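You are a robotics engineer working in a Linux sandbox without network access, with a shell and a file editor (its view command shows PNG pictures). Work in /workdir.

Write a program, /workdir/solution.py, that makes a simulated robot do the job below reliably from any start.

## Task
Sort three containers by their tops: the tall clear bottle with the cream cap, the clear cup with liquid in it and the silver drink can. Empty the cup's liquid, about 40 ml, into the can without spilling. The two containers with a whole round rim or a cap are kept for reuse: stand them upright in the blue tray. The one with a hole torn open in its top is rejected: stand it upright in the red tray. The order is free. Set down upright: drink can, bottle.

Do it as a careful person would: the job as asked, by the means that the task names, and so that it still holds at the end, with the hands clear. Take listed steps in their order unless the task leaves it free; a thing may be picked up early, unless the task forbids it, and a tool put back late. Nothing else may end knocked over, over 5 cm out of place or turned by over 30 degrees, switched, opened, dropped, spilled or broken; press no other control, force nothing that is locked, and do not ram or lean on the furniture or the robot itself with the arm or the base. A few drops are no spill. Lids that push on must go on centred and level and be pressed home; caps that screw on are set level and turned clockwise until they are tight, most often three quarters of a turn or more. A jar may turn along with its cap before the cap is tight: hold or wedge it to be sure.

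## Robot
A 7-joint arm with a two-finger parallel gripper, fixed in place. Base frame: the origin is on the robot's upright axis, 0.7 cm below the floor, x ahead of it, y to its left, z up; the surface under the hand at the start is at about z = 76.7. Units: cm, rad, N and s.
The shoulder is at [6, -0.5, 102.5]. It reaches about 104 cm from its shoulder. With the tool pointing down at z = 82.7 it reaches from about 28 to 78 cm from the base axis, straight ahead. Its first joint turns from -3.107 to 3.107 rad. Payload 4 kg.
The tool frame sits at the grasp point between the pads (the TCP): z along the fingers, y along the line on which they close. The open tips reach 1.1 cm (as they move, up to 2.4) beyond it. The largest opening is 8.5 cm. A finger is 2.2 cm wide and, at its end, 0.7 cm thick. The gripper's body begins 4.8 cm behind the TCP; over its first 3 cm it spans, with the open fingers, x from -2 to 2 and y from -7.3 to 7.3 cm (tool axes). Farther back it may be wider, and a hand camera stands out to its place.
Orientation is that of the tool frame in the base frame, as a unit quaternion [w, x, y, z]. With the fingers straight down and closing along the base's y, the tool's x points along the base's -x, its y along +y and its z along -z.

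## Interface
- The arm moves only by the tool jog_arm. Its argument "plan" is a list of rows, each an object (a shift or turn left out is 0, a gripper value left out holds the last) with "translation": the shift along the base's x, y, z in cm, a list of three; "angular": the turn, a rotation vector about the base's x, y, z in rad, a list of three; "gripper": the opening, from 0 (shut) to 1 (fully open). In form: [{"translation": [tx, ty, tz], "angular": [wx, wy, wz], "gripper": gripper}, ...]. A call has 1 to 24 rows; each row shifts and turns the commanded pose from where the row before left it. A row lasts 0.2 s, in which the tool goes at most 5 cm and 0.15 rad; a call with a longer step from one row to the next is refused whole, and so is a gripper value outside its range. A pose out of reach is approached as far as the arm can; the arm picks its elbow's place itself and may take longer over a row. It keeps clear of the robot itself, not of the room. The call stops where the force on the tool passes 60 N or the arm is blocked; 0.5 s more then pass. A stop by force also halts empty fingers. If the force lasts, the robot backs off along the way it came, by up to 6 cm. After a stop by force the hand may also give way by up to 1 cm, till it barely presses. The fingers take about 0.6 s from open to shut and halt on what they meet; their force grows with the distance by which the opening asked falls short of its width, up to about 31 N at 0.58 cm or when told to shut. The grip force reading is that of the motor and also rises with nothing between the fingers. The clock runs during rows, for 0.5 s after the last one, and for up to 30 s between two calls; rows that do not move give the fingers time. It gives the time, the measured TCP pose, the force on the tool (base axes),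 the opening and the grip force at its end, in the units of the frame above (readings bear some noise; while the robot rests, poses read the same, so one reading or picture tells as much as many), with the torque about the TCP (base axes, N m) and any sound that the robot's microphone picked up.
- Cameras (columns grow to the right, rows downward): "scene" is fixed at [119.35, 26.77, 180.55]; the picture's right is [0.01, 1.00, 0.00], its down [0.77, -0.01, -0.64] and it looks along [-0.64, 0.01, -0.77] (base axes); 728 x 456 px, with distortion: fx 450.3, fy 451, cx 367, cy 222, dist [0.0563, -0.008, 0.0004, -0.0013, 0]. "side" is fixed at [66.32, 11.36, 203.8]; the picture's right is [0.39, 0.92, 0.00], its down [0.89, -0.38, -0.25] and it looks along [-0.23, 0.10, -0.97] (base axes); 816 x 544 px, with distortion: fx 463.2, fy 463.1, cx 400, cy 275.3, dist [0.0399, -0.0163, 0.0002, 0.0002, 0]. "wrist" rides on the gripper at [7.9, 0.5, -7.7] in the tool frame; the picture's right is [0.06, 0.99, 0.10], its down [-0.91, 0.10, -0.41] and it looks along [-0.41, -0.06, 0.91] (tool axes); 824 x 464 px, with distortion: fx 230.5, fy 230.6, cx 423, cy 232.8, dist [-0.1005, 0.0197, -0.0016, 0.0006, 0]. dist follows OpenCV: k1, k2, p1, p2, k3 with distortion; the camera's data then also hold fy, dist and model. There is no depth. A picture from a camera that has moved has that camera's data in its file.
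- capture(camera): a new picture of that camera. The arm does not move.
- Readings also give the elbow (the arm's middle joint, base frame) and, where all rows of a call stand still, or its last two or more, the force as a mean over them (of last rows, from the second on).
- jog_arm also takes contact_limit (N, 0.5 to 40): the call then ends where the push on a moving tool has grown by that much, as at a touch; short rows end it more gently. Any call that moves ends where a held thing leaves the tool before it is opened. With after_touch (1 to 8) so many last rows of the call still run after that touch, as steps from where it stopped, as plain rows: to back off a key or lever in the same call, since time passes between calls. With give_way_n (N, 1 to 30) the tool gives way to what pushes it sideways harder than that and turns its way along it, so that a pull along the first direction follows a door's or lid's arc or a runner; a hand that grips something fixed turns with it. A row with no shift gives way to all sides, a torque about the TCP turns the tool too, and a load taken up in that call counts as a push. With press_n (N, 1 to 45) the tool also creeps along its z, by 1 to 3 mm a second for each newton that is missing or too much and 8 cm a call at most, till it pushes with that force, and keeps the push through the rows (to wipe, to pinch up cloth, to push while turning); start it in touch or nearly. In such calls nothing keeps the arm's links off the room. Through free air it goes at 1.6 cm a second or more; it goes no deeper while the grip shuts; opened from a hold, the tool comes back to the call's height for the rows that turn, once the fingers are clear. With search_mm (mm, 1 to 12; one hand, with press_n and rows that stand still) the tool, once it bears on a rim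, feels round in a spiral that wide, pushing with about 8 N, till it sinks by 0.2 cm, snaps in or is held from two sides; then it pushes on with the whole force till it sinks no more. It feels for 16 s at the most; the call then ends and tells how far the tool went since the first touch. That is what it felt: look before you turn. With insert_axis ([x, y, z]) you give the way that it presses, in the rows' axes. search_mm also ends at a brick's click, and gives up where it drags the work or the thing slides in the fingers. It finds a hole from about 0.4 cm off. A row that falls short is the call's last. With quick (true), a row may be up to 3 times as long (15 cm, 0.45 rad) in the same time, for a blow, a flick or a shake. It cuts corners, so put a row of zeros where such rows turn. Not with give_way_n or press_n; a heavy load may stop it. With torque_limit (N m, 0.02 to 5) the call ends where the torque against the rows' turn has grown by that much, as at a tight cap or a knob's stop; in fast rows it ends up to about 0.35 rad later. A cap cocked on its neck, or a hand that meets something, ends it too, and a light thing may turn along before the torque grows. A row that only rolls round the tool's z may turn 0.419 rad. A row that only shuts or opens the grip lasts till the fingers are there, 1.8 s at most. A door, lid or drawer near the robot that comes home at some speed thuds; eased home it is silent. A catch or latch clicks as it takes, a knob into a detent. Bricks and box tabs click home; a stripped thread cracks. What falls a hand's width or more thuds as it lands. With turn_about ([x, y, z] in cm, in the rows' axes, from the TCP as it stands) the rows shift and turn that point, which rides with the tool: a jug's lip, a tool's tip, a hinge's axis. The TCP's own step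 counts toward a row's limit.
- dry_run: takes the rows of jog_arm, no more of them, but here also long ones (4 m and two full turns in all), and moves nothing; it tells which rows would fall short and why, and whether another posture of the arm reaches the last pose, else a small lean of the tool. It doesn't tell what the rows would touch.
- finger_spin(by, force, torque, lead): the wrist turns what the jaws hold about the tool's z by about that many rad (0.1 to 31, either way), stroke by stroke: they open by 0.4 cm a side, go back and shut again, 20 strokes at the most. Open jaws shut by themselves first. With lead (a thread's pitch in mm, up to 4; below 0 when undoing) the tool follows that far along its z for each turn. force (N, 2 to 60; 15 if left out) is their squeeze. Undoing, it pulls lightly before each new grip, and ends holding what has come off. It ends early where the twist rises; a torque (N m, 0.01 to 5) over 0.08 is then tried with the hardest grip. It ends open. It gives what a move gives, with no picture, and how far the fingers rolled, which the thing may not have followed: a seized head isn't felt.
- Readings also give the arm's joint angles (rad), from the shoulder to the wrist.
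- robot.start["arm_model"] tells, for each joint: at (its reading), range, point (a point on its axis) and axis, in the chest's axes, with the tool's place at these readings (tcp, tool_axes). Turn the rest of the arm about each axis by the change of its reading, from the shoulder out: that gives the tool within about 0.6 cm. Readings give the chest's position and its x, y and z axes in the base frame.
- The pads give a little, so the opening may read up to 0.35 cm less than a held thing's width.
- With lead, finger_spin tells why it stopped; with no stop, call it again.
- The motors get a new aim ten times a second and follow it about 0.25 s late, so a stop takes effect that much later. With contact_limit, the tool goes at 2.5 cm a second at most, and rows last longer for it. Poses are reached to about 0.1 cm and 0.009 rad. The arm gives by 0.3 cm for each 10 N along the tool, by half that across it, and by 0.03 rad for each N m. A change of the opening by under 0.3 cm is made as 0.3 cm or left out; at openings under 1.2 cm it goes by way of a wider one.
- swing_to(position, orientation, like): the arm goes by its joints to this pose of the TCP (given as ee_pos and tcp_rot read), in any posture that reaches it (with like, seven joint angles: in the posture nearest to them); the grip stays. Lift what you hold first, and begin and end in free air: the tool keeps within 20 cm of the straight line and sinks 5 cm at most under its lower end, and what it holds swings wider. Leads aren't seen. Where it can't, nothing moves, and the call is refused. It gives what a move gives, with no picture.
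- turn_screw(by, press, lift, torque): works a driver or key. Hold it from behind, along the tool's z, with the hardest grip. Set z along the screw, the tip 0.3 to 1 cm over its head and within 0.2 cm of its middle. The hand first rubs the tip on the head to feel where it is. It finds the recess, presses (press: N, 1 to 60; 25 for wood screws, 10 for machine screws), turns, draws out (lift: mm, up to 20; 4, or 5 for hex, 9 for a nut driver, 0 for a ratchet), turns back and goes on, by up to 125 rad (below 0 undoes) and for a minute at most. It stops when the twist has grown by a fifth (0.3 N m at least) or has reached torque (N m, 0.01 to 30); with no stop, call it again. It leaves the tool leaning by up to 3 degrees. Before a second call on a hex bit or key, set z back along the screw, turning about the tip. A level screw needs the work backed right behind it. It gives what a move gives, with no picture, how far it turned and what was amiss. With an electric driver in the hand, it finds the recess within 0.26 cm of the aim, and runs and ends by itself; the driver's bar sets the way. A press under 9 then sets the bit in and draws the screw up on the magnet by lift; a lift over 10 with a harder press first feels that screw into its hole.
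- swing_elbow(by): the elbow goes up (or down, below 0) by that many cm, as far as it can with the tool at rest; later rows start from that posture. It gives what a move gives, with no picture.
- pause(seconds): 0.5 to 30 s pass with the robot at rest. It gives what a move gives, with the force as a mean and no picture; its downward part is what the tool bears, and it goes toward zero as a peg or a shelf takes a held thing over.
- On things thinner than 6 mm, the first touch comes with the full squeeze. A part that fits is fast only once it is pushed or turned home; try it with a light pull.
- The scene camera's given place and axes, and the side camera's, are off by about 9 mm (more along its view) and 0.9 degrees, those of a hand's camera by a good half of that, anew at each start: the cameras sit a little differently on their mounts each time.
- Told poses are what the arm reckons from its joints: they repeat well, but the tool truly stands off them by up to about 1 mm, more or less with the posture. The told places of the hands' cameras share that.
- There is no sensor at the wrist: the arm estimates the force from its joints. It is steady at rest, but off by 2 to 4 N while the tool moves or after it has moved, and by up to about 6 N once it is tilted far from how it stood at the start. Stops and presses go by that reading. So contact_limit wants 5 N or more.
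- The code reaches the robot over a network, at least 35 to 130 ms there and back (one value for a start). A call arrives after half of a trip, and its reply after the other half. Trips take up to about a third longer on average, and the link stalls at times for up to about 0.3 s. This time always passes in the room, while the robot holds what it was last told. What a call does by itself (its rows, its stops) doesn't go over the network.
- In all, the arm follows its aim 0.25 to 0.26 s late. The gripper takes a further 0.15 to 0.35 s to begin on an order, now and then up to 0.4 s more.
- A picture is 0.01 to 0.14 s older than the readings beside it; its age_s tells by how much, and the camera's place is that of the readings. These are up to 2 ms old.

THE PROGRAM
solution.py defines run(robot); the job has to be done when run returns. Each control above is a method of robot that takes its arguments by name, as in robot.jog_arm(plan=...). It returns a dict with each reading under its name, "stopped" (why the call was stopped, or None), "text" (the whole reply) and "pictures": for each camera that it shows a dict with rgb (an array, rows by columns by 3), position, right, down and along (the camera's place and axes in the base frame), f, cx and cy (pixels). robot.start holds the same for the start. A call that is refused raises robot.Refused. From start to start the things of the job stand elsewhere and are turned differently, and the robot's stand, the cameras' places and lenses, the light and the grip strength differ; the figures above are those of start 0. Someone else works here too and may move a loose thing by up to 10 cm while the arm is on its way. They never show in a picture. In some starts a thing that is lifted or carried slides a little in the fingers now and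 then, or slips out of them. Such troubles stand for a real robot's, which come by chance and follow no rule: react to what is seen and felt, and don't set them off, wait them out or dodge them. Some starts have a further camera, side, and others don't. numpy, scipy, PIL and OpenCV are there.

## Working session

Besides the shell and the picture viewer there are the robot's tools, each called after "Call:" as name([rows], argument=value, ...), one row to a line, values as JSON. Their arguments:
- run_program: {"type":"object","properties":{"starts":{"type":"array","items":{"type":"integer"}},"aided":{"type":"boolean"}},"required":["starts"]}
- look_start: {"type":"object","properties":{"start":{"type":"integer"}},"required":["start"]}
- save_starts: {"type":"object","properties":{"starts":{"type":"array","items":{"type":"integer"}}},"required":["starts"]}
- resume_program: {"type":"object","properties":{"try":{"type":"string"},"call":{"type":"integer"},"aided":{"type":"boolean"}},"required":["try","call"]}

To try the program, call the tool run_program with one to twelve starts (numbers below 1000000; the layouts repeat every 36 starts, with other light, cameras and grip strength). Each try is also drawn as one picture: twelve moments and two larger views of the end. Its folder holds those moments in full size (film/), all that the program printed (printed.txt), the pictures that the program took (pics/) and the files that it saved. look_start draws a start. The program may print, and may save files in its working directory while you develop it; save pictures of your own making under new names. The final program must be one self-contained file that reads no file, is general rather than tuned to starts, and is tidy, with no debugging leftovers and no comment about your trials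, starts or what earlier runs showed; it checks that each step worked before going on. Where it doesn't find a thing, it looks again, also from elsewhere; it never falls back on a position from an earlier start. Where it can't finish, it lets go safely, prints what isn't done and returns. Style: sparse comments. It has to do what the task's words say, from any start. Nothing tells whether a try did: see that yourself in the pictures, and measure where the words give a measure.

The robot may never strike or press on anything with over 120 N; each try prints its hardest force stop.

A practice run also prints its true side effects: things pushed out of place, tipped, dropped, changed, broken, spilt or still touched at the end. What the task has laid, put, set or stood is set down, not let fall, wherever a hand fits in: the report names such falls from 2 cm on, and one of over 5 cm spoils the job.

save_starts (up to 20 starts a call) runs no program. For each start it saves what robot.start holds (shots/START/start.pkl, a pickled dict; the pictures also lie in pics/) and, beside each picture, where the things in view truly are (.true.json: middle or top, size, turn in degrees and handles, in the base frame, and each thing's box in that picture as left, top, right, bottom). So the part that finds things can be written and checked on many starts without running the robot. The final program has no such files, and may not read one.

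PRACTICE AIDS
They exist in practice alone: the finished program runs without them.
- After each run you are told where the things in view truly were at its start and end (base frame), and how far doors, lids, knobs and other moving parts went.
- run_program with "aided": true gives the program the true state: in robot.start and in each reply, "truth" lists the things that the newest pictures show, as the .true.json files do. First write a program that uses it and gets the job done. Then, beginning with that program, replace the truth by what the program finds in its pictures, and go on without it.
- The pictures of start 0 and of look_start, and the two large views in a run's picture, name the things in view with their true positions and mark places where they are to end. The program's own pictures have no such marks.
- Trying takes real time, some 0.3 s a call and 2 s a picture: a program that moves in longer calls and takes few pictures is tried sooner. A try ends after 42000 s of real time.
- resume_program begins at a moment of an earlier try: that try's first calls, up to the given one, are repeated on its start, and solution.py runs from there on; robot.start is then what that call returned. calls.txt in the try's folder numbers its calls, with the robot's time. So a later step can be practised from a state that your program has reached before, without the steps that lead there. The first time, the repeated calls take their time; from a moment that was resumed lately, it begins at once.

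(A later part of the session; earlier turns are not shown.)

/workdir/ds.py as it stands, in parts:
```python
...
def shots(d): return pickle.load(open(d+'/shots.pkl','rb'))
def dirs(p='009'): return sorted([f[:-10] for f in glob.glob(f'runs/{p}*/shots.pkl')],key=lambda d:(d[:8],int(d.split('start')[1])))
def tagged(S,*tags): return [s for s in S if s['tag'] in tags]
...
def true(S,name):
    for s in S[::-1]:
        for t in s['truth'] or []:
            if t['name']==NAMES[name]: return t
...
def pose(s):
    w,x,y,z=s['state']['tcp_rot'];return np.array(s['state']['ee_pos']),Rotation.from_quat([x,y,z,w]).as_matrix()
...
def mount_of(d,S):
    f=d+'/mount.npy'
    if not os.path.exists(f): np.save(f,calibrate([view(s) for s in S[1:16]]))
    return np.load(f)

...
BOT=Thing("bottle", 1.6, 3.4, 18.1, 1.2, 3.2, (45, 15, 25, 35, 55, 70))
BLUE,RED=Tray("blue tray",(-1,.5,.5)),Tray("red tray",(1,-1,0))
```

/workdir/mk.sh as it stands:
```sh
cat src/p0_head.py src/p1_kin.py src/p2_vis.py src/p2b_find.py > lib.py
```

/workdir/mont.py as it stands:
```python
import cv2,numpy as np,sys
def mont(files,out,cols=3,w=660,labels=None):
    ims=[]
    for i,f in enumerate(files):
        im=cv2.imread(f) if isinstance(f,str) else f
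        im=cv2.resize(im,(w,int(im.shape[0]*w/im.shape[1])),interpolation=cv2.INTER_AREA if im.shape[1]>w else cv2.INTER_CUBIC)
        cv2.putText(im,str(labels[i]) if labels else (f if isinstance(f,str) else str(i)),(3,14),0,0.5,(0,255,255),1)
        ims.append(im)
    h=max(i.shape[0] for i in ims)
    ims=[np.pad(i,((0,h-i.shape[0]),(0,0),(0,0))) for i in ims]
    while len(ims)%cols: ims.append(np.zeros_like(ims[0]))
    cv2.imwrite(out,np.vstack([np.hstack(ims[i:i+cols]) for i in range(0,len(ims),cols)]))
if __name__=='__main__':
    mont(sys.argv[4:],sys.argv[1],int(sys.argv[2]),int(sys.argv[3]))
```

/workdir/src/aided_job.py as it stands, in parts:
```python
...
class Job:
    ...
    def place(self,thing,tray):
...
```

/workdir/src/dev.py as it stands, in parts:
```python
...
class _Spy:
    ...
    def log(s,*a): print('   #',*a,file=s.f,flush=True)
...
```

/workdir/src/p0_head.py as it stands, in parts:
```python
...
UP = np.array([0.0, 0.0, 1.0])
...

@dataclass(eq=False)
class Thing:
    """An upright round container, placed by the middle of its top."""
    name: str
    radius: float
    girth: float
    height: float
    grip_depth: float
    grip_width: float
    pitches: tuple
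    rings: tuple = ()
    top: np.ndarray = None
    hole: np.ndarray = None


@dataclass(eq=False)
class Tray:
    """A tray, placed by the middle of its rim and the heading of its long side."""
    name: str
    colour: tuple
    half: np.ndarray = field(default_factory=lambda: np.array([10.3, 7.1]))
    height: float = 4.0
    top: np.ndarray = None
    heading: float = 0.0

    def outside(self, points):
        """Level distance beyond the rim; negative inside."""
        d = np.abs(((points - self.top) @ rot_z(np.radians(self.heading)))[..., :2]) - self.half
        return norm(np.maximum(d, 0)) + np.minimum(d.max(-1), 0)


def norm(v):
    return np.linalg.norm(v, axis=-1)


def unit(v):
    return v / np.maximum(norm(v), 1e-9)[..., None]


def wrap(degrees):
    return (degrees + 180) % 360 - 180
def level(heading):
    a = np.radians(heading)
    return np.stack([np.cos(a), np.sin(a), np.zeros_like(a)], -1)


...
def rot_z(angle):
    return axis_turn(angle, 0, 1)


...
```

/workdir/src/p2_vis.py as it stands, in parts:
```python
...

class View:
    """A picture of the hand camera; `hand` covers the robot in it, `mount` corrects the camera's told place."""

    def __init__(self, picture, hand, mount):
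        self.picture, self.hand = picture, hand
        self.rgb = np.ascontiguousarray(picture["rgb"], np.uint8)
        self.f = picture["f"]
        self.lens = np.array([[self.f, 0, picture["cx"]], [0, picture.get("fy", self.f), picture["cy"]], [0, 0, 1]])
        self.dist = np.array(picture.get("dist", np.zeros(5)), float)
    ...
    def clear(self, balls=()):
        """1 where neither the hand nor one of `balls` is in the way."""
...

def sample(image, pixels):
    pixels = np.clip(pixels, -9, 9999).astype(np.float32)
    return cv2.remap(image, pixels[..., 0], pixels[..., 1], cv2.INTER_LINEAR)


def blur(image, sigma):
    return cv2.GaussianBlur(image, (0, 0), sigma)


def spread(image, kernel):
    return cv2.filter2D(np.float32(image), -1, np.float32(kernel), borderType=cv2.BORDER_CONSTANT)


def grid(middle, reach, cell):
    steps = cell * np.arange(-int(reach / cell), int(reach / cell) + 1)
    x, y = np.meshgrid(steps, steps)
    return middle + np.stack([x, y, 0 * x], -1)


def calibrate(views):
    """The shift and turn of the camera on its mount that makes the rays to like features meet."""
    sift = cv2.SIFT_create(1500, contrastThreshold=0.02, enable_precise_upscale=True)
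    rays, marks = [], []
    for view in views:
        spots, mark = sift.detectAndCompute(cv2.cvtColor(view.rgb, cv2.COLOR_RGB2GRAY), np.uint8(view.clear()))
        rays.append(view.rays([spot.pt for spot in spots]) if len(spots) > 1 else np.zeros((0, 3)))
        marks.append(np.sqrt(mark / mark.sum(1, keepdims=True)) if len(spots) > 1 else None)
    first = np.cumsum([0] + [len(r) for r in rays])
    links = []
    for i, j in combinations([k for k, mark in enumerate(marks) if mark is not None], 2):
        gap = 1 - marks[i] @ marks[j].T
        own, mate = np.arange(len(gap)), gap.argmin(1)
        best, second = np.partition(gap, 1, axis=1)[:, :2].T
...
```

View /workdir/v/a.png

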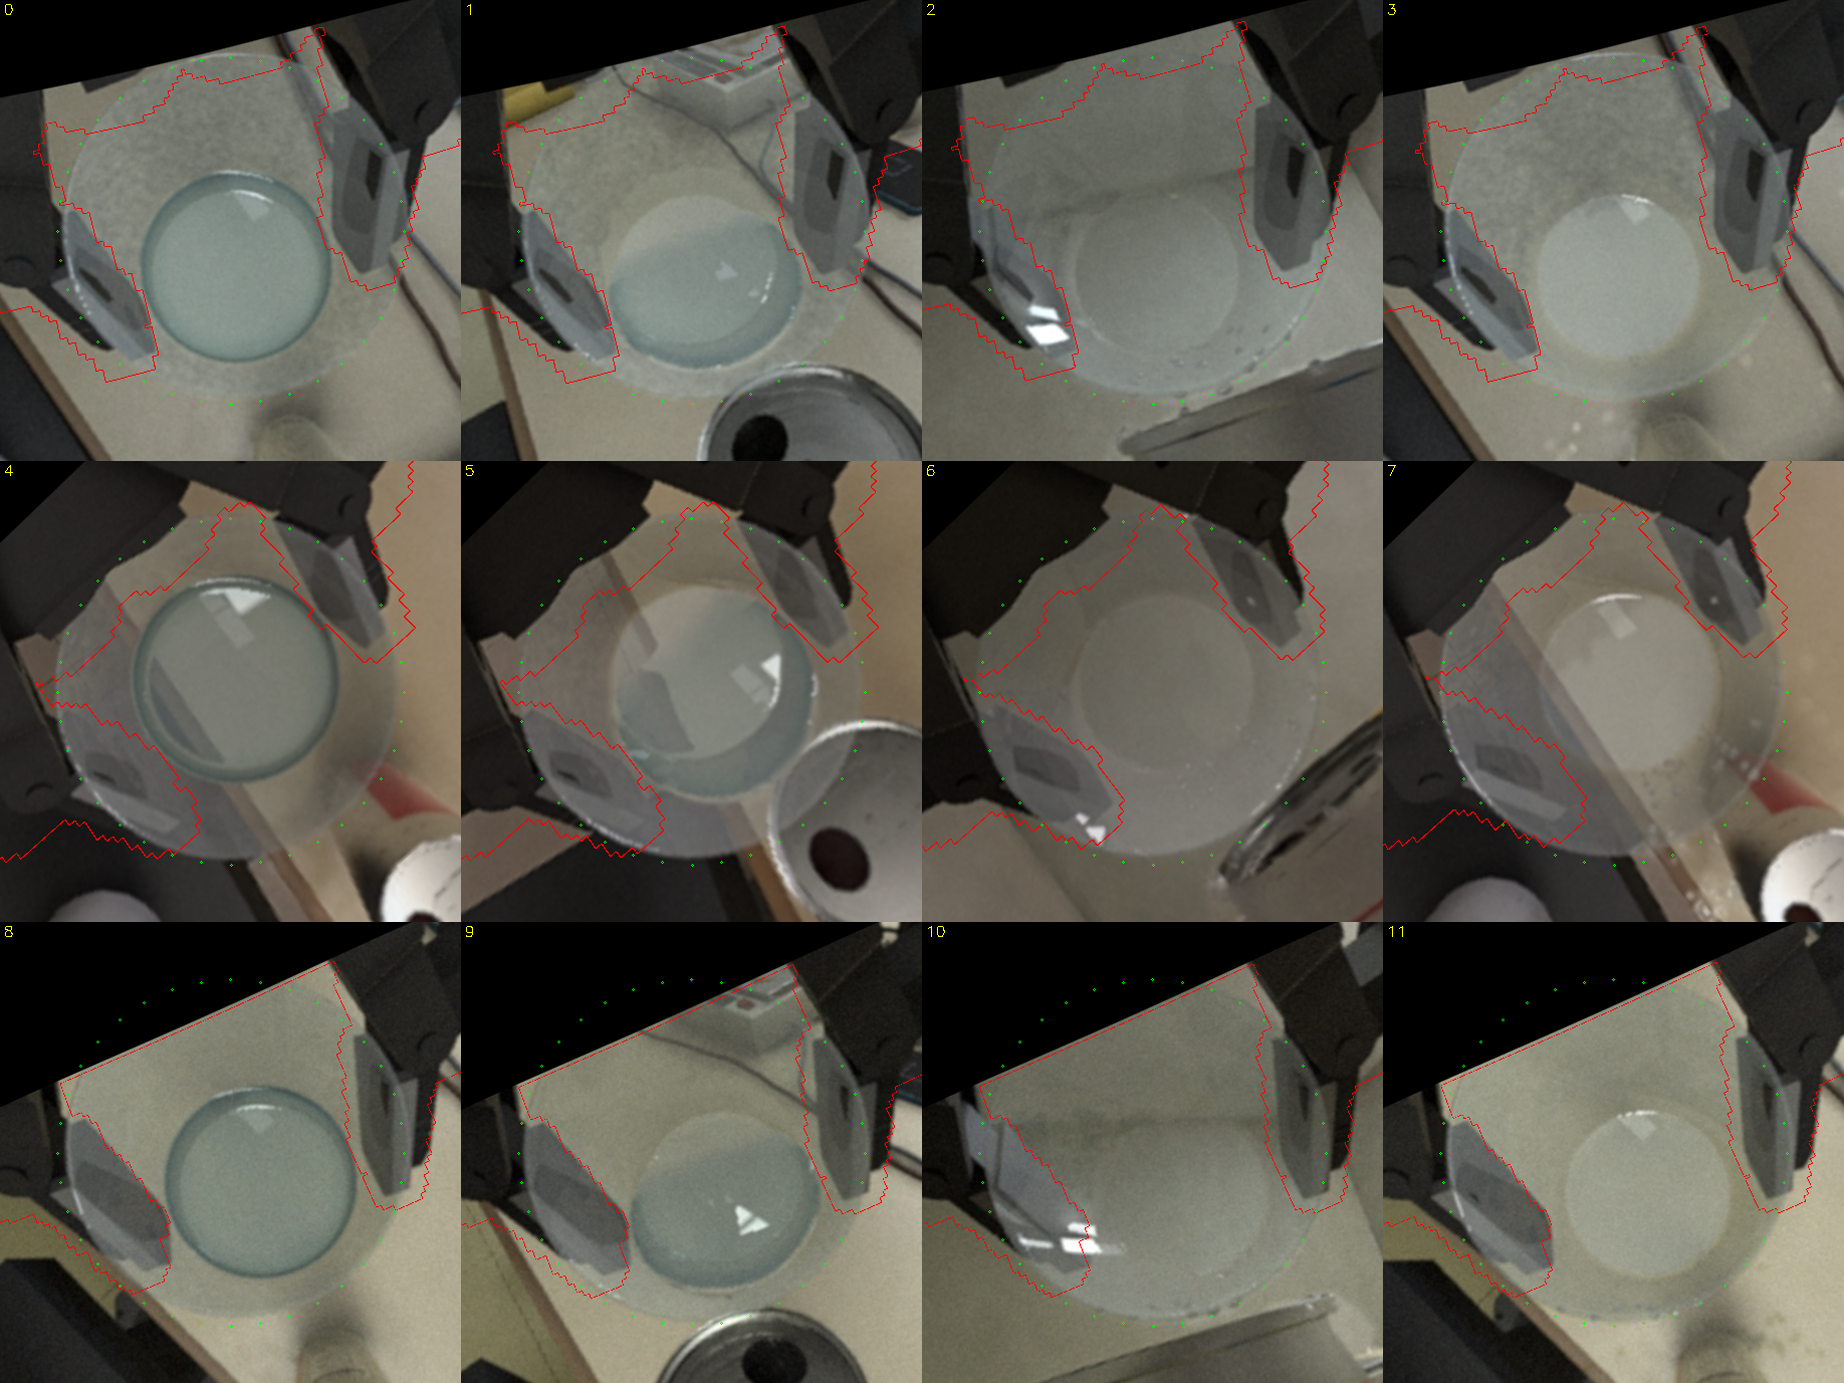

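```bash
cd /workdir && python3 - <<'E'
s=open('src/p2_vis.py').read()
a=s.index('class View');b=s.index('def sample')
s=s[:a]+'''@dataclass(eq=False)
class View:
    """A picture of the hand camera; balls in `hidden` block its sight, `mount` corrects its told place."""
    picture: dict
    hidden: list
    mount: np.ndarray

    def __post_init__(self):
        told = self.picture
        self.rgb = np.ascontiguousarray(told["rgb"], np.uint8)
        self.f = told["f"]
        self.lens = np.array([[self.f, 0, told["cx"]], [0, told.get("fy", self.f), told["cy"]], [0, 0, 1]])
        self.dist = np.array(told.get("dist", np.zeros(5)), float)
        axes = Rotation.from_matrix(np.column_stack([told["right"], told["down"], told["along"]]))
        self.p = told["position"] + axes.apply(self.mount[:3])
        self.R = (axes * Rotation.from_rotvec(self.mount[3:])).as_matrix()
        self.blurred = {}

        rows, columns = self.rgb.shape[:2]
        fan = self.rays(np.stack(np.meshgrid(np.arange(1.5, columns, 4), np.arange(1.5, rows, 4)), -1))
        self.widest = (fan @ self.R[:, 2]).min() ** -2 - 1
        balls = np.reshape(self.hidden, (-1, 4))
        to = balls[:, :3] - self.p
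        free = (fan @ to.T < np.sqrt(np.maximum(norm(to) ** 2 - balls[:, 3] ** 2, 0))).all(-1)
        free = cv2.resize(np.float32(free), (columns, rows), interpolation=cv2.INTER_NEAREST)
        self.clear = cv2.erode(free, np.ones((7, 7)), borderValue=0)

    def rays(self, pixels):
        flat = cv2.undistortPointsIter(np.array(pixels, float).reshape(-1, 1, 2), self.lens, self.dist,
                                       None, None, (3, 40, 1e-8))[:, 0]
        return (unit(np.c_[flat, np.ones(len(flat))]) @ self.R.T).reshape(np.shape(pixels)[:-1] + (3,))

    def project(self, points):
        local = (points - self.p) @ self.R
        x, y = np.moveaxis(local[..., :2] / np.maximum(local[..., 2:], 1e-3), -1, 0)
        k1, k2, p1, p2, k3 = self.dist
        r = np.minimum(x * x + y * y, self.widest)
        gain = 1 + r * (k1 + r * (k2 + r * k3)) + np.clip(2 * (p1 * y + p2 * x), -0.1, 0.1)
        return np.stack([x * gain + p2 * r, y * gain + p1 * r], -1) * np.diag(self.lens)[:2] + self.lens[:2, 2]

    def colours(self, detail, z):
        """The picture in Lab, smoothed over `detail` cm on the level `z`."""
        sigma = max(0.6, round(detail * self.f / max(self.p[2] - z, 5), 1))
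        if sigma not in self.blurred:
            lab = cv2.cvtColor(np.float32(self.rgb) / 255, cv2.COLOR_RGB2Lab)
            self.blurred[sigma] = blur(lab * np.float32([1, 1.5, 1.5]), sigma)
        return self.blurred[sigma]


'''+s[b:]
s=s.replace("np.uint8(view.clear())","np.uint8(view.clear)")
s=s.replace('''    sift = cv2.SIFT''','''    views = [replace(view, mount=np.zeros(6)) for view in views]
    sift = cv2.SIFT''')
s=s.replace('''def calibrate''','''def peak(score):
    return np.unravel_index(score.argmax(), score.shape)


def on_level(eyes, rays, z):
    return eyes + rays * (z - eyes[:, 2:]) / rays[:, 2:]


def soften(errors, scale):
    """Residuals whose squares level off beyond `scale`, so that strays count little."""
    return np.sign(errors) * scale * np.sqrt(np.log1p((errors / scale) ** 2))


def calibrate''')
open('src/p2_vis.py','w').write(s)
E
cat > src/p2b_find.py <<'E'


# ---------------------------------------------------------------- finding things

def find_tray(tray, views, middle, reach):
    """The tray as it stands within `reach` of `middle`, or None."""
    cell = 0.5
    points = grid(middle, reach + 16, cell)
    tints = [blur(np.log(view.rgb + np.float32(6)) @ np.float32(tray.colour), 1) for view in views]
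    total = count = 0
    for view, tint in zip(views, tints):
        pixels = view.project(points)
        count = count + sample(view.clear, pixels)
        total = total + sample(view.clear * np.minimum(tint, 0.6), pixels)
    seen, mean = np.minimum(count, 1), total / np.maximum(count, 1)
    near = norm(points - middle) <= reach
    fits = []
    for heading in range(0, 180, 6):
        beyond = replace(tray, top=np.zeros(3), heading=heading).outside(grid(0, 16, cell))
        zones = beyond < -0.3, (beyond > 0.5) & (beyond < 3.5)
        areas = [np.maximum(spread(seen, zone), 1) for zone in zones]
        inner, outer = (spread(mean, zone) / area for zone, area in zip(zones, areas))
        score = near * (inner - outer) / np.sqrt(1 / areas[0] + 1 / areas[1])
        at = peak(score)
        if inner[at] > 0.1 and inner[at] - outer[at] > 0.2 and areas[0][at] > 0.5 * zones[0].sum():
            fits.append((score[at], heading, points[at], (inner[at] + outer[at]) / 2))
    if not fits:
        return None

    _, heading, top, divide = max(fits)
    eyes, rays = [], []
    for view, tint in zip(views, tints):
        mask = cv2.morphologyEx(np.uint8(tint > divide), cv2.MORPH_OPEN, np.ones((3, 3)))
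        outline = np.argwhere(cv2.morphologyEx(mask, cv2.MORPH_GRADIENT, np.ones((3, 3))) * view.clear)
        if len(outline):
            rays += [ray for ray in view.rays(outline[:, ::-1]) if ray[2] < -0.3]
            eyes += [view.p] * (len(rays) - len(eyes))
    eyes, rays = np.reshape(eyes, (-1, 3)), np.reshape(rays, (-1, 3))

    def placed(x):
        return replace(tray, top=x[:3], heading=x[3], half=x[4:])

    def off_outline(x):
        return np.min([placed(x).outside(on_level(eyes, rays, x[2] - down)) + 0.1 * down
                       for down in np.linspace(0, tray.height, 4)], 0)

    x = first = np.r_[top, heading, tray.half]
    slack = np.array([3, 3, 1.5, 10, 0.3, 0.3] if len(views) > 2 else [3, 3, 0.01, 10, 0.01, 0.01])
    for limit in (2.0, 0.6):
        close = np.abs(off_outline(x)) < limit
        eyes, rays = eyes[close], rays[close]
        x = least_squares(lambda x: np.r_[soften(off_outline(x), limit / 4), (x - first) / slack], x).x
    return placed(x) if len(rays) > 100 else None


def ring_map(view, points, radius):
    """For each point of a grid, how well edges follow a level ring around it, and how much of that is in sight."""
    cell = norm(points[0, 1] - points[0, 0])
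    pixels = view.project(points)
    patch = blur(sample(view.colours(0.4 * cell, points[0, 0, 2]), pixels), 0.8)
    seen = sample(view.clear, pixels)
    slope = (cv2.Scharr(patch, -1, 1, 0) + 1j * cv2.Scharr(patch, -1, 0, 1)) / 32
    grain = seen * (slope ** 2).sum(-1) / ((np.abs(slope) ** 2).sum(-1) + 0.3)
    x, y, _ = np.moveaxis(grid(0, radius + 3 * cell, cell), -1, 0)
    ring = np.exp(-((np.hypot(x, y) - radius) / cell) ** 2)
    ring, twice = ring / ring.sum(), 2 * np.arctan2(y, x)
    return spread(grain.real, ring * np.cos(twice)) + spread(grain.imag, ring * np.sin(twice)), spread(seen, ring)


def likeness(rings, views, middle, reach):
    """A level grid around `middle`, and how well the rings (depth, radius) show below each of its points."""
    points = grid(middle, reach + 4, 0.2 if reach > 20 else 0.12)
    total, weight = 0, 0.25
    for view in views:
        steep = np.maximum(unit(view.p - points)[..., 2], 0) ** 2
        for depth, radius in rings:
            score, seen = ring_map(view, points - depth * UP, radius)
            total, weight = total + steep * score, weight + steep * seen
    return points, np.where(norm(points - middle) <= reach, total / weight, -1)


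def best_place(rings, views, middle, reach):
    points, score = likeness(rings, views, middle, reach)
    return score.max(), points[peak(score)]


def fit_ring(views, top, radius, slack):
    """The middle of the level ring that fits the edges; `slack` is how far its height and radius may change."""
    x = first = np.r_[top, radius]
    spokes = level(np.arange(0, 360, 4.0))
    for span in (0.4, 0.25, 0.2):
        steps = np.linspace(-span, span, 33)
        points = x[:3] + (x[3] + steps)[:, None] * spokes[:, None]
        eyes, edges = [], []
        for view in views:
            pixels = view.project(points)
            slope = norm(np.gradient(blur(sample(view.colours(0.04, top[2]), pixels), 1), axis=1))
            edge = points[np.arange(len(spokes)), (slope * np.exp(-(steps / span) ** 2)).argmax(1)]
            edges.append(edge[(sample(view.clear, pixels).min(1) > 0.5) & (unit(view.p - top)[2] > 0.5)])
            eyes.append(np.tile(view.p, (len(edges[-1]), 1)))
        eyes, edges = np.vstack(eyes), np.vstack(edges)

        def errors(x):
            off = norm(on_level(eyes, edges - eyes, x[2]) - x[:3]) - x[3]
            return np.r_[soften(off, 0.06), 0.1 * (x - first) / np.r_[1, 1, slack]]

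        x = least_squares(errors, x).x
    return x[:3]


def find_thing(thing, views, middle, reach):
    """The thing's top within `reach` of `middle` and near that level, from several views; or None."""
    guesses = []
    for rise in (0, 0.9, -0.9):
        points, score = likeness(thing.rings, views, middle + rise * UP, reach)
        for _ in range(3):
            spot = points[peak(score)]
            guesses += [best_place(thing.rings, views, spot + z * UP, 1) for z in np.linspace(-0.9, 0.9, 7)]
            quality, top = max(guesses, key=lambda guess: guess[0])
            if quality > 0.6:
                break
            score[norm(points - spot) < 2.5] = -1
        if quality > 0.6:
            break
    DBG.append(quality)
    return fit_ring(views, top, thing.radius, (1, 0.3)) if quality > 0.5 else None


def spot_thing(thing, view, middle, reach):
    """The thing's top within `reach` of `middle` and on that very level, from one view; or None."""
    quality, top = best_place(thing.rings, [view], middle, reach)
    DBG.append(quality)
    return fit_ring([view], top, thing.radius, (0.001, 0.3)) if quality > 0.48 else None


def find_held(thing, view, middle, across):
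    """The top of a thing that may have slid from `middle` between fingers that close along `across`; or None."""
    guesses = []
    for rise in np.linspace(-2, 1.6, 19):
        points, score = likeness(thing.rings[:1], [view], middle + rise * UP, 2)
        score -= 0.04 * norm(points - middle) + (np.abs((points - middle) @ across) > 0.35)
        guesses.append((score.max(), points[peak(score)]))
    quality, top = max(guesses, key=lambda guess: guess[0])
    DBG.append(quality)
    return fit_ring([view], top, thing.radius, (0.3, 0.001)) if quality > 0.25 else None


def find_hole(views, top):
    """The level offset of the dark opening in a can's lid, or None."""
    points = grid(top - 0.35 * UP, 3.2, 0.06)
    away = norm(grid(0, 1.2, 0.06))
    disc, collar = away < 0.6, (away > 0.95) & (away < 1.2)
    score = 0
    for view in views:
        light = np.log(sample(view.colours(0.04, top[2]), view.project(points))[..., 0] + 5)
        darker = np.clip(spread(light, collar / collar.sum() - disc / disc.sum()), -0.5, 0.5)
        score = score + (darker + ring_map(view, points, 0.78)[0]) / len(views)
    offsets = (points - top) * [1, 1, 0]
    score[norm(offsets) > 1.8] = 0
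    DBG.append(score.max())
    return offsets[peak(score)] if score.max() > 0.8 else None
DBG=[]
E
python3 - <<'E'
s=open('/workdir/src/p0_head.py').read()
a=s.index('@dataclass(eq=False)\nclass Thing');b=s.index('def norm')
s=s[:a]+'''@dataclass(eq=False)
class Tray:
    """A tray, placed by the middle of its rim and the heading of its long side."""
    name: str
    colour: tuple  # weights of log red, green and blue that set it off
    half: np.ndarray = field(default_factory=lambda: np.array([10.45, 7.2]))
    height: float = 4.0
    depth: float = 3.55
    top: np.ndarray = None
    heading: float = 0.0

    def outside(self, points):
        """Level distance beyond the rim; negative inside."""
        d = np.abs(((points - self.top) @ rot_z(np.radians(self.heading)))[..., :2]) - self.half
        return norm(np.maximum(d, 0)) + np.minimum(d.max(-1), 0)


@dataclass(eq=False)
class Thing:
    """An upright round container, placed by the middle of its top."""
    name: str
    tray: Tray
    rings: tuple  # (depth below the top, radius) of its round edges, the top first
    girth: float
    height: float
    hold: tuple  # how far the TCP stands beyond its axis and below its top
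    width: float
    force: float
    pitches: tuple  # of the fingers, the best first
    top: np.ndarray = None

    @property
    def radius(self):
        return self.rings[0][1]

    def balls(self, top):
        return [np.r_[top - depth * UP, min(self.girth, self.radius + 0.4 * depth) + 0.2]
                for depth in np.arange(0.8, self.height - 2, 1.5)]


'''+s[b:]
open('/workdir/src/p0_head.py','w').write(s)
s=open('/workdir/ds.py').read()
s=s[:s.index('CUP=')]+'''
BLUE,RED=Tray("blue tray",(-1,.5,.5)),Tray("red tray",(1,-1,0))
CUP=Thing("cup",BLUE,((0,3.47),(4.25,2.97)),3.5,6.0,(.45,2.1),6.8,30,(48, 40, 56))
CAN=Thing("can",RED,((0,2.6),),2.9,14.5,(0,3.2),5.45,10,(58, 35, 45, 72, 88))
BOT=Thing("bottle",BLUE,((0,1.61),),3.4,18.1,(0,1.5),3.2,30,(45, 15, 25, 35, 55, 70))
def r(x): return 'None' if x is None else ' '.join('%5.2f'%v for v in np.ravel(x))
def df(a,b): return r(None if a is None else a-b)
'''
open('/workdir/ds.py','w').write(s)
E
sh mk.sh; cat > t3.py <<'E'
from ds import *
for d in dirs():
    S=shots(d);m=mount_of(d,S);o=[]
    g=tagged(S,'at cup')[0];T=top(tagged(S,'pre cup'),CUP)+.1*UP;pg,Rg=pose(g)
    for s in tagged(S,'prepour','tilted','poured','postpour'):
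        p,R=pose(s);c=pg+Rg@R.T@(np.array(true([s],'cup')['centre'])-p)+3.1*UP
        v=View({**g['pic'],'rgb':s['pic']['rgb']},[],m)
        q=find_held(CUP,v,T,Rg[:,1])
        o.append(f"{r(DBG[-1])} e{df(q,c)}")
        if 'pour' in s['tag'][3:]: o[-1]+=f" L{r(best_place(CUP.rings[1:],[v],q,.4)[0])} B{r(best_place(((5.85,2.75),),[v],q,.4)[0])}"
    print(d[14:].ljust(2),'|'.join(o))
E
cat > t1.py <<'E'
from ds import *
for d in dirs():
    t=time.time();S=shots(d);L=tagged(S,'survey');m=calibrate([view(s) for s in L]);V=[view(s,m) for s in L];o=[]
    bench=np.mean([find_tray(tr,V,np.array([30,0,80.]),75).top[2]-4 for tr in(BLUE,RED)]);o.append(r(bench+4-top(L,BLUE)[2]))
    for th in(CUP,CAN,BOT):
        T=top(L,th);p=find_thing(th,V,np.array([40,-15,bench+th.height]),78);o.append(r(DBG[-1])+df(p,T))
        if th is CAN: o.append('H'+r([norm(find_hole([v for v in V if unit(v.p-p)[2]>.7 and sample(v.clear,v.project(p[None,None]))>0],p)-1.27*level(true(L,'can')['yaw']-90)),DBG[-1]]))
        s=tagged(S,'pre '+th.name)[0];T=top([s],th);o[-1]+=' pre'+r(norm((spot_thing(th,view(s,m),np.r_[T[:2],p[2]],1.5)-T)[:2]))
    print(d[14:].ljust(2),'|'.join(o),round(time.time()-t))
E
python3 t3.py > o3 & python3 t1.py; wait; cat o3
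```

```text
1   0.07| 0.52-0.09 -0.03  0.25 pre 0.07| 0.66-0.09 -0.05  0.31|H 0.09  1.36 pre 0.15| 0.70-0.07 -0.12 -0.06 pre 0.12 31
2  -0.06| 0.61-0.11 -0.06  0.20 pre 0.10| 0.70-0.06 -0.10  0.18|H 0.11  1.41 pre 0.13| 0.79-0.12 -0.02 -0.08 pre 0.14 17
3  -0.02| 0.53-0.09 -0.08 -0.00 pre 0.17| 0.58 0.01 -0.20 -0.04|H 0.17  1.43 pre 0.16| 0.73-0.07 -0.07 -0.08 pre 0.18 36
4  -0.03| 0.64-0.03 -0.03  0.02 pre 0.12| 0.64 0.10 -0.05  0.19|H 0.12  1.39 pre 0.16| 0.80-0.08 -0.06 -0.03 pre 0.14 15
5   0.00| 0.69-0.01 -0.06  0.07 pre 0.13| 0.63-0.00 -0.11  0.33|H 0.04  1.31 pre 0.08| 0.77-0.02 -0.01 -0.04 pre 0.09 15
7   0.11| 0.70-0.02  0.04  0.07 pre 0.07| 0.69-0.15 -0.05  0.24|H 0.11  1.42 pre 0.15| 0.80 0.00 -0.04 -0.05 pre 0.13 15
8  -0.18| 0.54-0.05 -0.05  0.02 pre 0.30| 0.66 0.00 -0.00  0.10|H 0.02  1.43 pre 0.37| 0.78-0.04 -0.18 -0.07 pre 0.18 27
13 -0.09| 0.58-0.05 -0.02  0.14 pre 0.27| 0.71-0.21 -0.02  0.15|H 0.14  1.39 pre 0.30| 0.77-0.10 -0.00 -0.09 pre 0.24 24
18 -0.12| 0.66-0.03 -0.11 -0.10 pre 0.13| 0.69-0.01 -0.20  0.08|H 0.18  1.40 pre 0.11| 0.77 0.06 -0.13 -0.06 pre 0.11 15
30  0.45| 0.57-0.09 -0.18  0.66 pre 0.24| 0.68 0.06 -0.30  0.65|H 0.23  1.27 pre 0.26| 0.72-0.26 -0.26  0.20 pre 0.38 24
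36 -0.12| 0.63 0.02 -0.01 -0.07 pre 0.14| 0.67 0.14 -0.20  0.04|H 0.23  1.38 pre 0.11| 0.72-0.02  0.06 -0.17 pre 0.05 15
39 -0.07| 0.59-0.07  0.02 -0.06 pre 0.13| 0.64 0.13 -0.10  0.16|H 0.16  1.44 pre 0.18| 0.82-0.03  0.05 -0.09 pre 0.06 27
1   0.46 e 0.11 -0.12 -0.04 L 0.71 B 0.63| 0.47 e 0.08 -0.12  0.02| 0.52 e 0.07 -0.20  0.03| 0.46 e 0.10 -0.11 -0.02 L 0.43 B 0.62
2   0.51 e 0.12 -0.12 -0.03 L 0.71 B 0.66| 0.39 e-0.54 -0.34 -0.07| 0.50 e 0.05 -0.19  0.04| 0.50 e 0.12 -0.10  0.04 L 0.39 B 0.61
3   0.41 e 0.13 -0.06  0.00 L 0.73 B 0.56| 0.46 e 0.14 -0.14 -0.00| 0.47 e 0.09 -0.10  0.03| 0.47 e 0.16 -0.05 -0.01 L 0.26 B 0.59
4   0.50 e-0.10  0.09  0.01 L 0.68 B 0.53| 0.50 e-0.09  0.11  0.04| 0.47 e-0.08  0.11  0.01| 0.50 e-0.09  0.08 -0.04 L 0.33 B 0.60
5   0.52 e 0.06 -0.10  0.04 L 0.76 B 0.64| 0.53 e 0.03 -0.12 -0.01| 0.56 e 0.01 -0.07 -0.00| 0.55 e 0.05 -0.11  0.01 L 0.41 B 0.63
7   0.55 e-0.07 -0.09 -0.11 L 0.71 B 0.59| 0.53 e-0.02 -0.11 -0.13| 0.56 e-0.10 -0.17 -0.08| 0.54 e-0.04 -0.16 -0.08 L 0.37 B 0.59
8   0.53 e 0.02 -0.19  0.01 L 0.74 B 0.64| 0.60 e 0.12 -0.17  0.00| 0.54 e 0.12 -0.09  0.01| 0.57 e 0.02 -0.08  0.02 L 0.37 B 0.62
13  0.54 e 0.02  0.02  0.09 L 0.76 B 0.62| 0.58 e 0.02 -0.04  0.02| 0.54 e-0.07 -0.11  0.04| 0.56 e-0.04 -0.07  0.08 L 0.35 B 0.63
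18  0.56 e-0.09  0.05 -0.13 L 0.69 B 0.52| 0.46 e-0.09  0.00 -0.05| 0.49 e-0.11  0.08 -0.04| 0.54 e-0.07  0.02 -0.05 L 0.28 B 0.63
30  0.57 e 0.12 -0.16  0.15 L 0.75 B 0.62| 0.57 e 0.13 -0.18  0.09| 0.59 e 0.17 -0.16  0.05| 0.58 e 0.12 -0.16  0.09 L 0.35 B 0.62
36  0.45 e 0.15 -0.18 -0.03 L 0.74 B 0.63| 0.48 e 0.10 -0.09 -0.01| 0.46 e 0.08 -0.13 -0.04| 0.46 e 0.14 -0.10  0.02 L 0.34 B 0.61
39  0.50 e 0.11 -0.06  0.04 L 0.74 B 0.60| 0.47 e 0.04 -0.08  0.04| 0.53 e 0.02 -0.12  0.08| 0.51 e 0.04 -0.08  0.03 L 0.29 B 0.59
```

```bash
cd /workdir && python3 - <<'E'
s=open('src/p2b_find.py').read()
a=s.index('def find_thing');b=s.index('def spot_thing')
s=s[:a]+'''def find_thing(thing, views, foot, reach, least):
    """The top of the thing if several views show it within `reach` of `foot`, on the bench or a mat; else None."""
    guesses = []
    for rise in (0.1, 1.1):
        points, score = likeness(thing.rings, views, foot + (thing.height + rise) * UP, reach)
        for _ in range(3):
            spot = points[peak(score)]
            guesses += [best_place(thing.rings, views, spot + z * UP, 1) for z in np.linspace(-0.6, 0.6, 5)]
            score[norm(points - spot) < 2.5] = -1
    quality, top = max(guesses, key=lambda guess: guess[0])
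    DBG.append((quality,max([g[0] for g in guesses if norm(g[1]-top)>2.5],default=0)))
    return fit_ring(views, top, thing.radius, (1, 0.3)) if quality > least else None


'''+s[b:]
s=s.replace("likeness(thing.rings[:1], [view]","likeness(thing.rings[:2], [view]")
open('src/p2b_find.py','w').write(s)
E
sed -i 's/((0,3.47),(4.25,2.97))/((0,3.47),(5.85,2.75),(4.25,2.97))/' ds.py
sed -i 's/CUP.rings\[1:\]/CUP.rings[2:]/' t3.py
sed -i 's/np.array(\[40,-15,bench+th.height\]),78)/np.array([40,-15,bench]),78,.4)/' t1.py
sh mk.sh; python3 t3.py > o3 & python3 t1.py; wait; cat o3
```

```text
1   0.07| 0.52  0.38-0.09 -0.00  0.16 pre 0.08| 0.65  0.36-0.08 -0.06  0.35|H 0.09  1.33 pre 0.14| 0.73  0.47-0.07 -0.12 -0.06 pre 0.13 30
2  -0.06| 0.59  0.43-0.08 -0.03  0.05 pre 0.11| 0.70  0.36-0.05 -0.10  0.23|H 0.08  1.40 pre 0.12| 0.79  0.40-0.12 -0.02 -0.09 pre 0.14 29
3  -0.02| 0.52  0.41-0.11 -0.06  0.06 pre 0.17| 0.58  0.32 0.00 -0.22 -0.02|H 0.17  1.43 pre 0.15| 0.73  0.45-0.07 -0.06 -0.09 pre 0.18 28
4  -0.03| 0.61  0.37-0.03 -0.04  0.07 pre 0.12| 0.63  0.39 0.11 -0.12  0.02|H 0.21  1.39 pre 0.19| 0.78  0.37-0.07 -0.06 -0.04 pre 0.14 27
5   0.00| 0.64  0.39 0.02 -0.02  0.09 pre 0.13| 0.65  0.36 0.01 -0.12  0.30|H 0.04  1.34 pre 0.08| 0.77  0.36-0.00  0.00 -0.07 pre 0.09 28
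7   0.11| 0.67  0.48-0.03  0.02  0.11 pre 0.07| 0.68  0.45-0.17 -0.10  0.17|H 0.16  1.43 pre 0.22| 0.81  0.49 0.01 -0.03 -0.07 pre 0.13 28
8  -0.18| 0.53  0.43 0.02 -0.05 -0.06 pre 0.30| 0.66  0.37 0.00  0.00  0.13|H 0.02  1.42 pre 0.36| 0.78  0.40-0.04 -0.17 -0.07 pre 0.18 28
13 -0.09| 0.56  0.50-0.03 -0.01  0.21 pre 0.27| 0.71  0.45-0.21 -0.04  0.13|H 0.14  1.39 pre 0.30| 0.79  0.60-0.10  0.00 -0.08 pre 0.24 27
18 -0.12| 0.66  0.42-0.03 -0.11 -0.07 pre 0.13| 0.69  0.49 0.01 -0.18  0.14|H 0.18  1.38 pre 0.10| 0.77  0.50 0.05 -0.14 -0.03 pre 0.11 28
30  0.45| 0.53  0.43-0.09 -0.20  0.74 pre 0.24| 0.67  0.35 0.03 -0.32  0.67|H 0.23  1.26 pre 0.26| 0.71  0.51-0.25 -0.24  0.18 pre 0.38 27
36 -0.12| 0.59  0.38 0.06 -0.01 -0.06 pre 0.14| 0.66  0.46-0.05  0.09 -0.02|H 0.12  1.40 pre 0.10| 0.73  0.49-0.02  0.07 -0.19 pre 0.05 28
39 -0.07| 0.56  0.44-0.08 -0.00 -0.01 pre 0.13| 0.65  0.31 0.04 -0.06  0.25|H 0.11  1.43 pre 0.17| 0.81  0.35-0.03  0.07 -0.12 pre 0.07 27
1   0.58 e 0.11 -0.11 -0.03 L 0.71 B 0.63| 0.56 e 0.08 -0.12  0.02| 0.50 e 0.07 -0.20  0.04| 0.60 e 0.10 -0.11 -0.02 L 0.43 B 0.62
2   0.64 e 0.08 -0.18  0.42 L 0.64 B 0.69| 0.47 e 0.06 -0.29  0.28| 0.38 e 0.05 -0.19  0.05| 0.62 e 0.12 -0.10  0.04 L 0.39 B 0.61
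3   0.55 e 0.12 -0.06  0.01 L 0.73 B 0.56| 0.52 e 0.14 -0.14 -0.00| 0.46 e 0.02 -0.31  0.43| 0.58 e 0.16 -0.05 -0.00 L 0.26 B 0.59
4   0.53 e-0.10  0.10  0.04 L 0.68 B 0.54| 0.54 e-0.09  0.12  0.06| 0.41 e-0.07  0.12  0.01| 0.59 e-0.09  0.08 -0.03 L 0.33 B 0.60
5   0.63 e 0.06 -0.10  0.04 L 0.76 B 0.64| 0.58 e 0.03 -0.12 -0.01| 0.53 e 0.01 -0.07  0.00| 0.64 e 0.05 -0.11  0.01 L 0.41 B 0.63
7   0.61 e-0.07 -0.09 -0.10 L 0.71 B 0.59| 0.58 e-0.03 -0.11 -0.12| 0.51 e-0.10 -0.17 -0.08| 0.58 e-0.04 -0.16 -0.08 L 0.37 B 0.59
8   0.65 e 0.02 -0.18  0.02 L 0.74 B 0.64| 0.61 e 0.12 -0.17  0.01| 0.50 e 0.12 -0.10  0.02| 0.64 e 0.02 -0.08  0.03 L 0.37 B 0.63
13  0.64 e 0.02  0.02  0.09 L 0.76 B 0.62| 0.58 e 0.03 -0.04  0.02| 0.52 e-0.07 -0.11  0.04| 0.65 e-0.04 -0.07  0.08 L 0.35 B 0.63
18  0.61 e-0.09  0.06 -0.12 L 0.69 B 0.53| 0.54 e-0.09  0.01 -0.04| 0.50 e-0.11  0.08 -0.04| 0.66 e-0.07  0.02 -0.05 L 0.28 B 0.63
30  0.65 e 0.12 -0.16  0.15 L 0.75 B 0.62| 0.63 e 0.13 -0.18  0.09| 0.51 e 0.17 -0.16  0.05| 0.64 e 0.12 -0.17  0.09 L 0.35 B 0.62
36  0.64 e 0.18 -0.22  0.10 L 0.73 B 0.65| 0.55 e 0.10 -0.09 -0.00| 0.40 e 0.08 -0.13 -0.04| 0.61 e 0.14 -0.11  0.02 L 0.34 B 0.61
39  0.61 e 0.11 -0.06  0.04 L 0.74 B 0.60| 0.55 e 0.03 -0.08  0.04| 0.50 e 0.02 -0.15  0.14| 0.61 e 0.04 -0.08  0.03 L 0.29 B 0.59
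```

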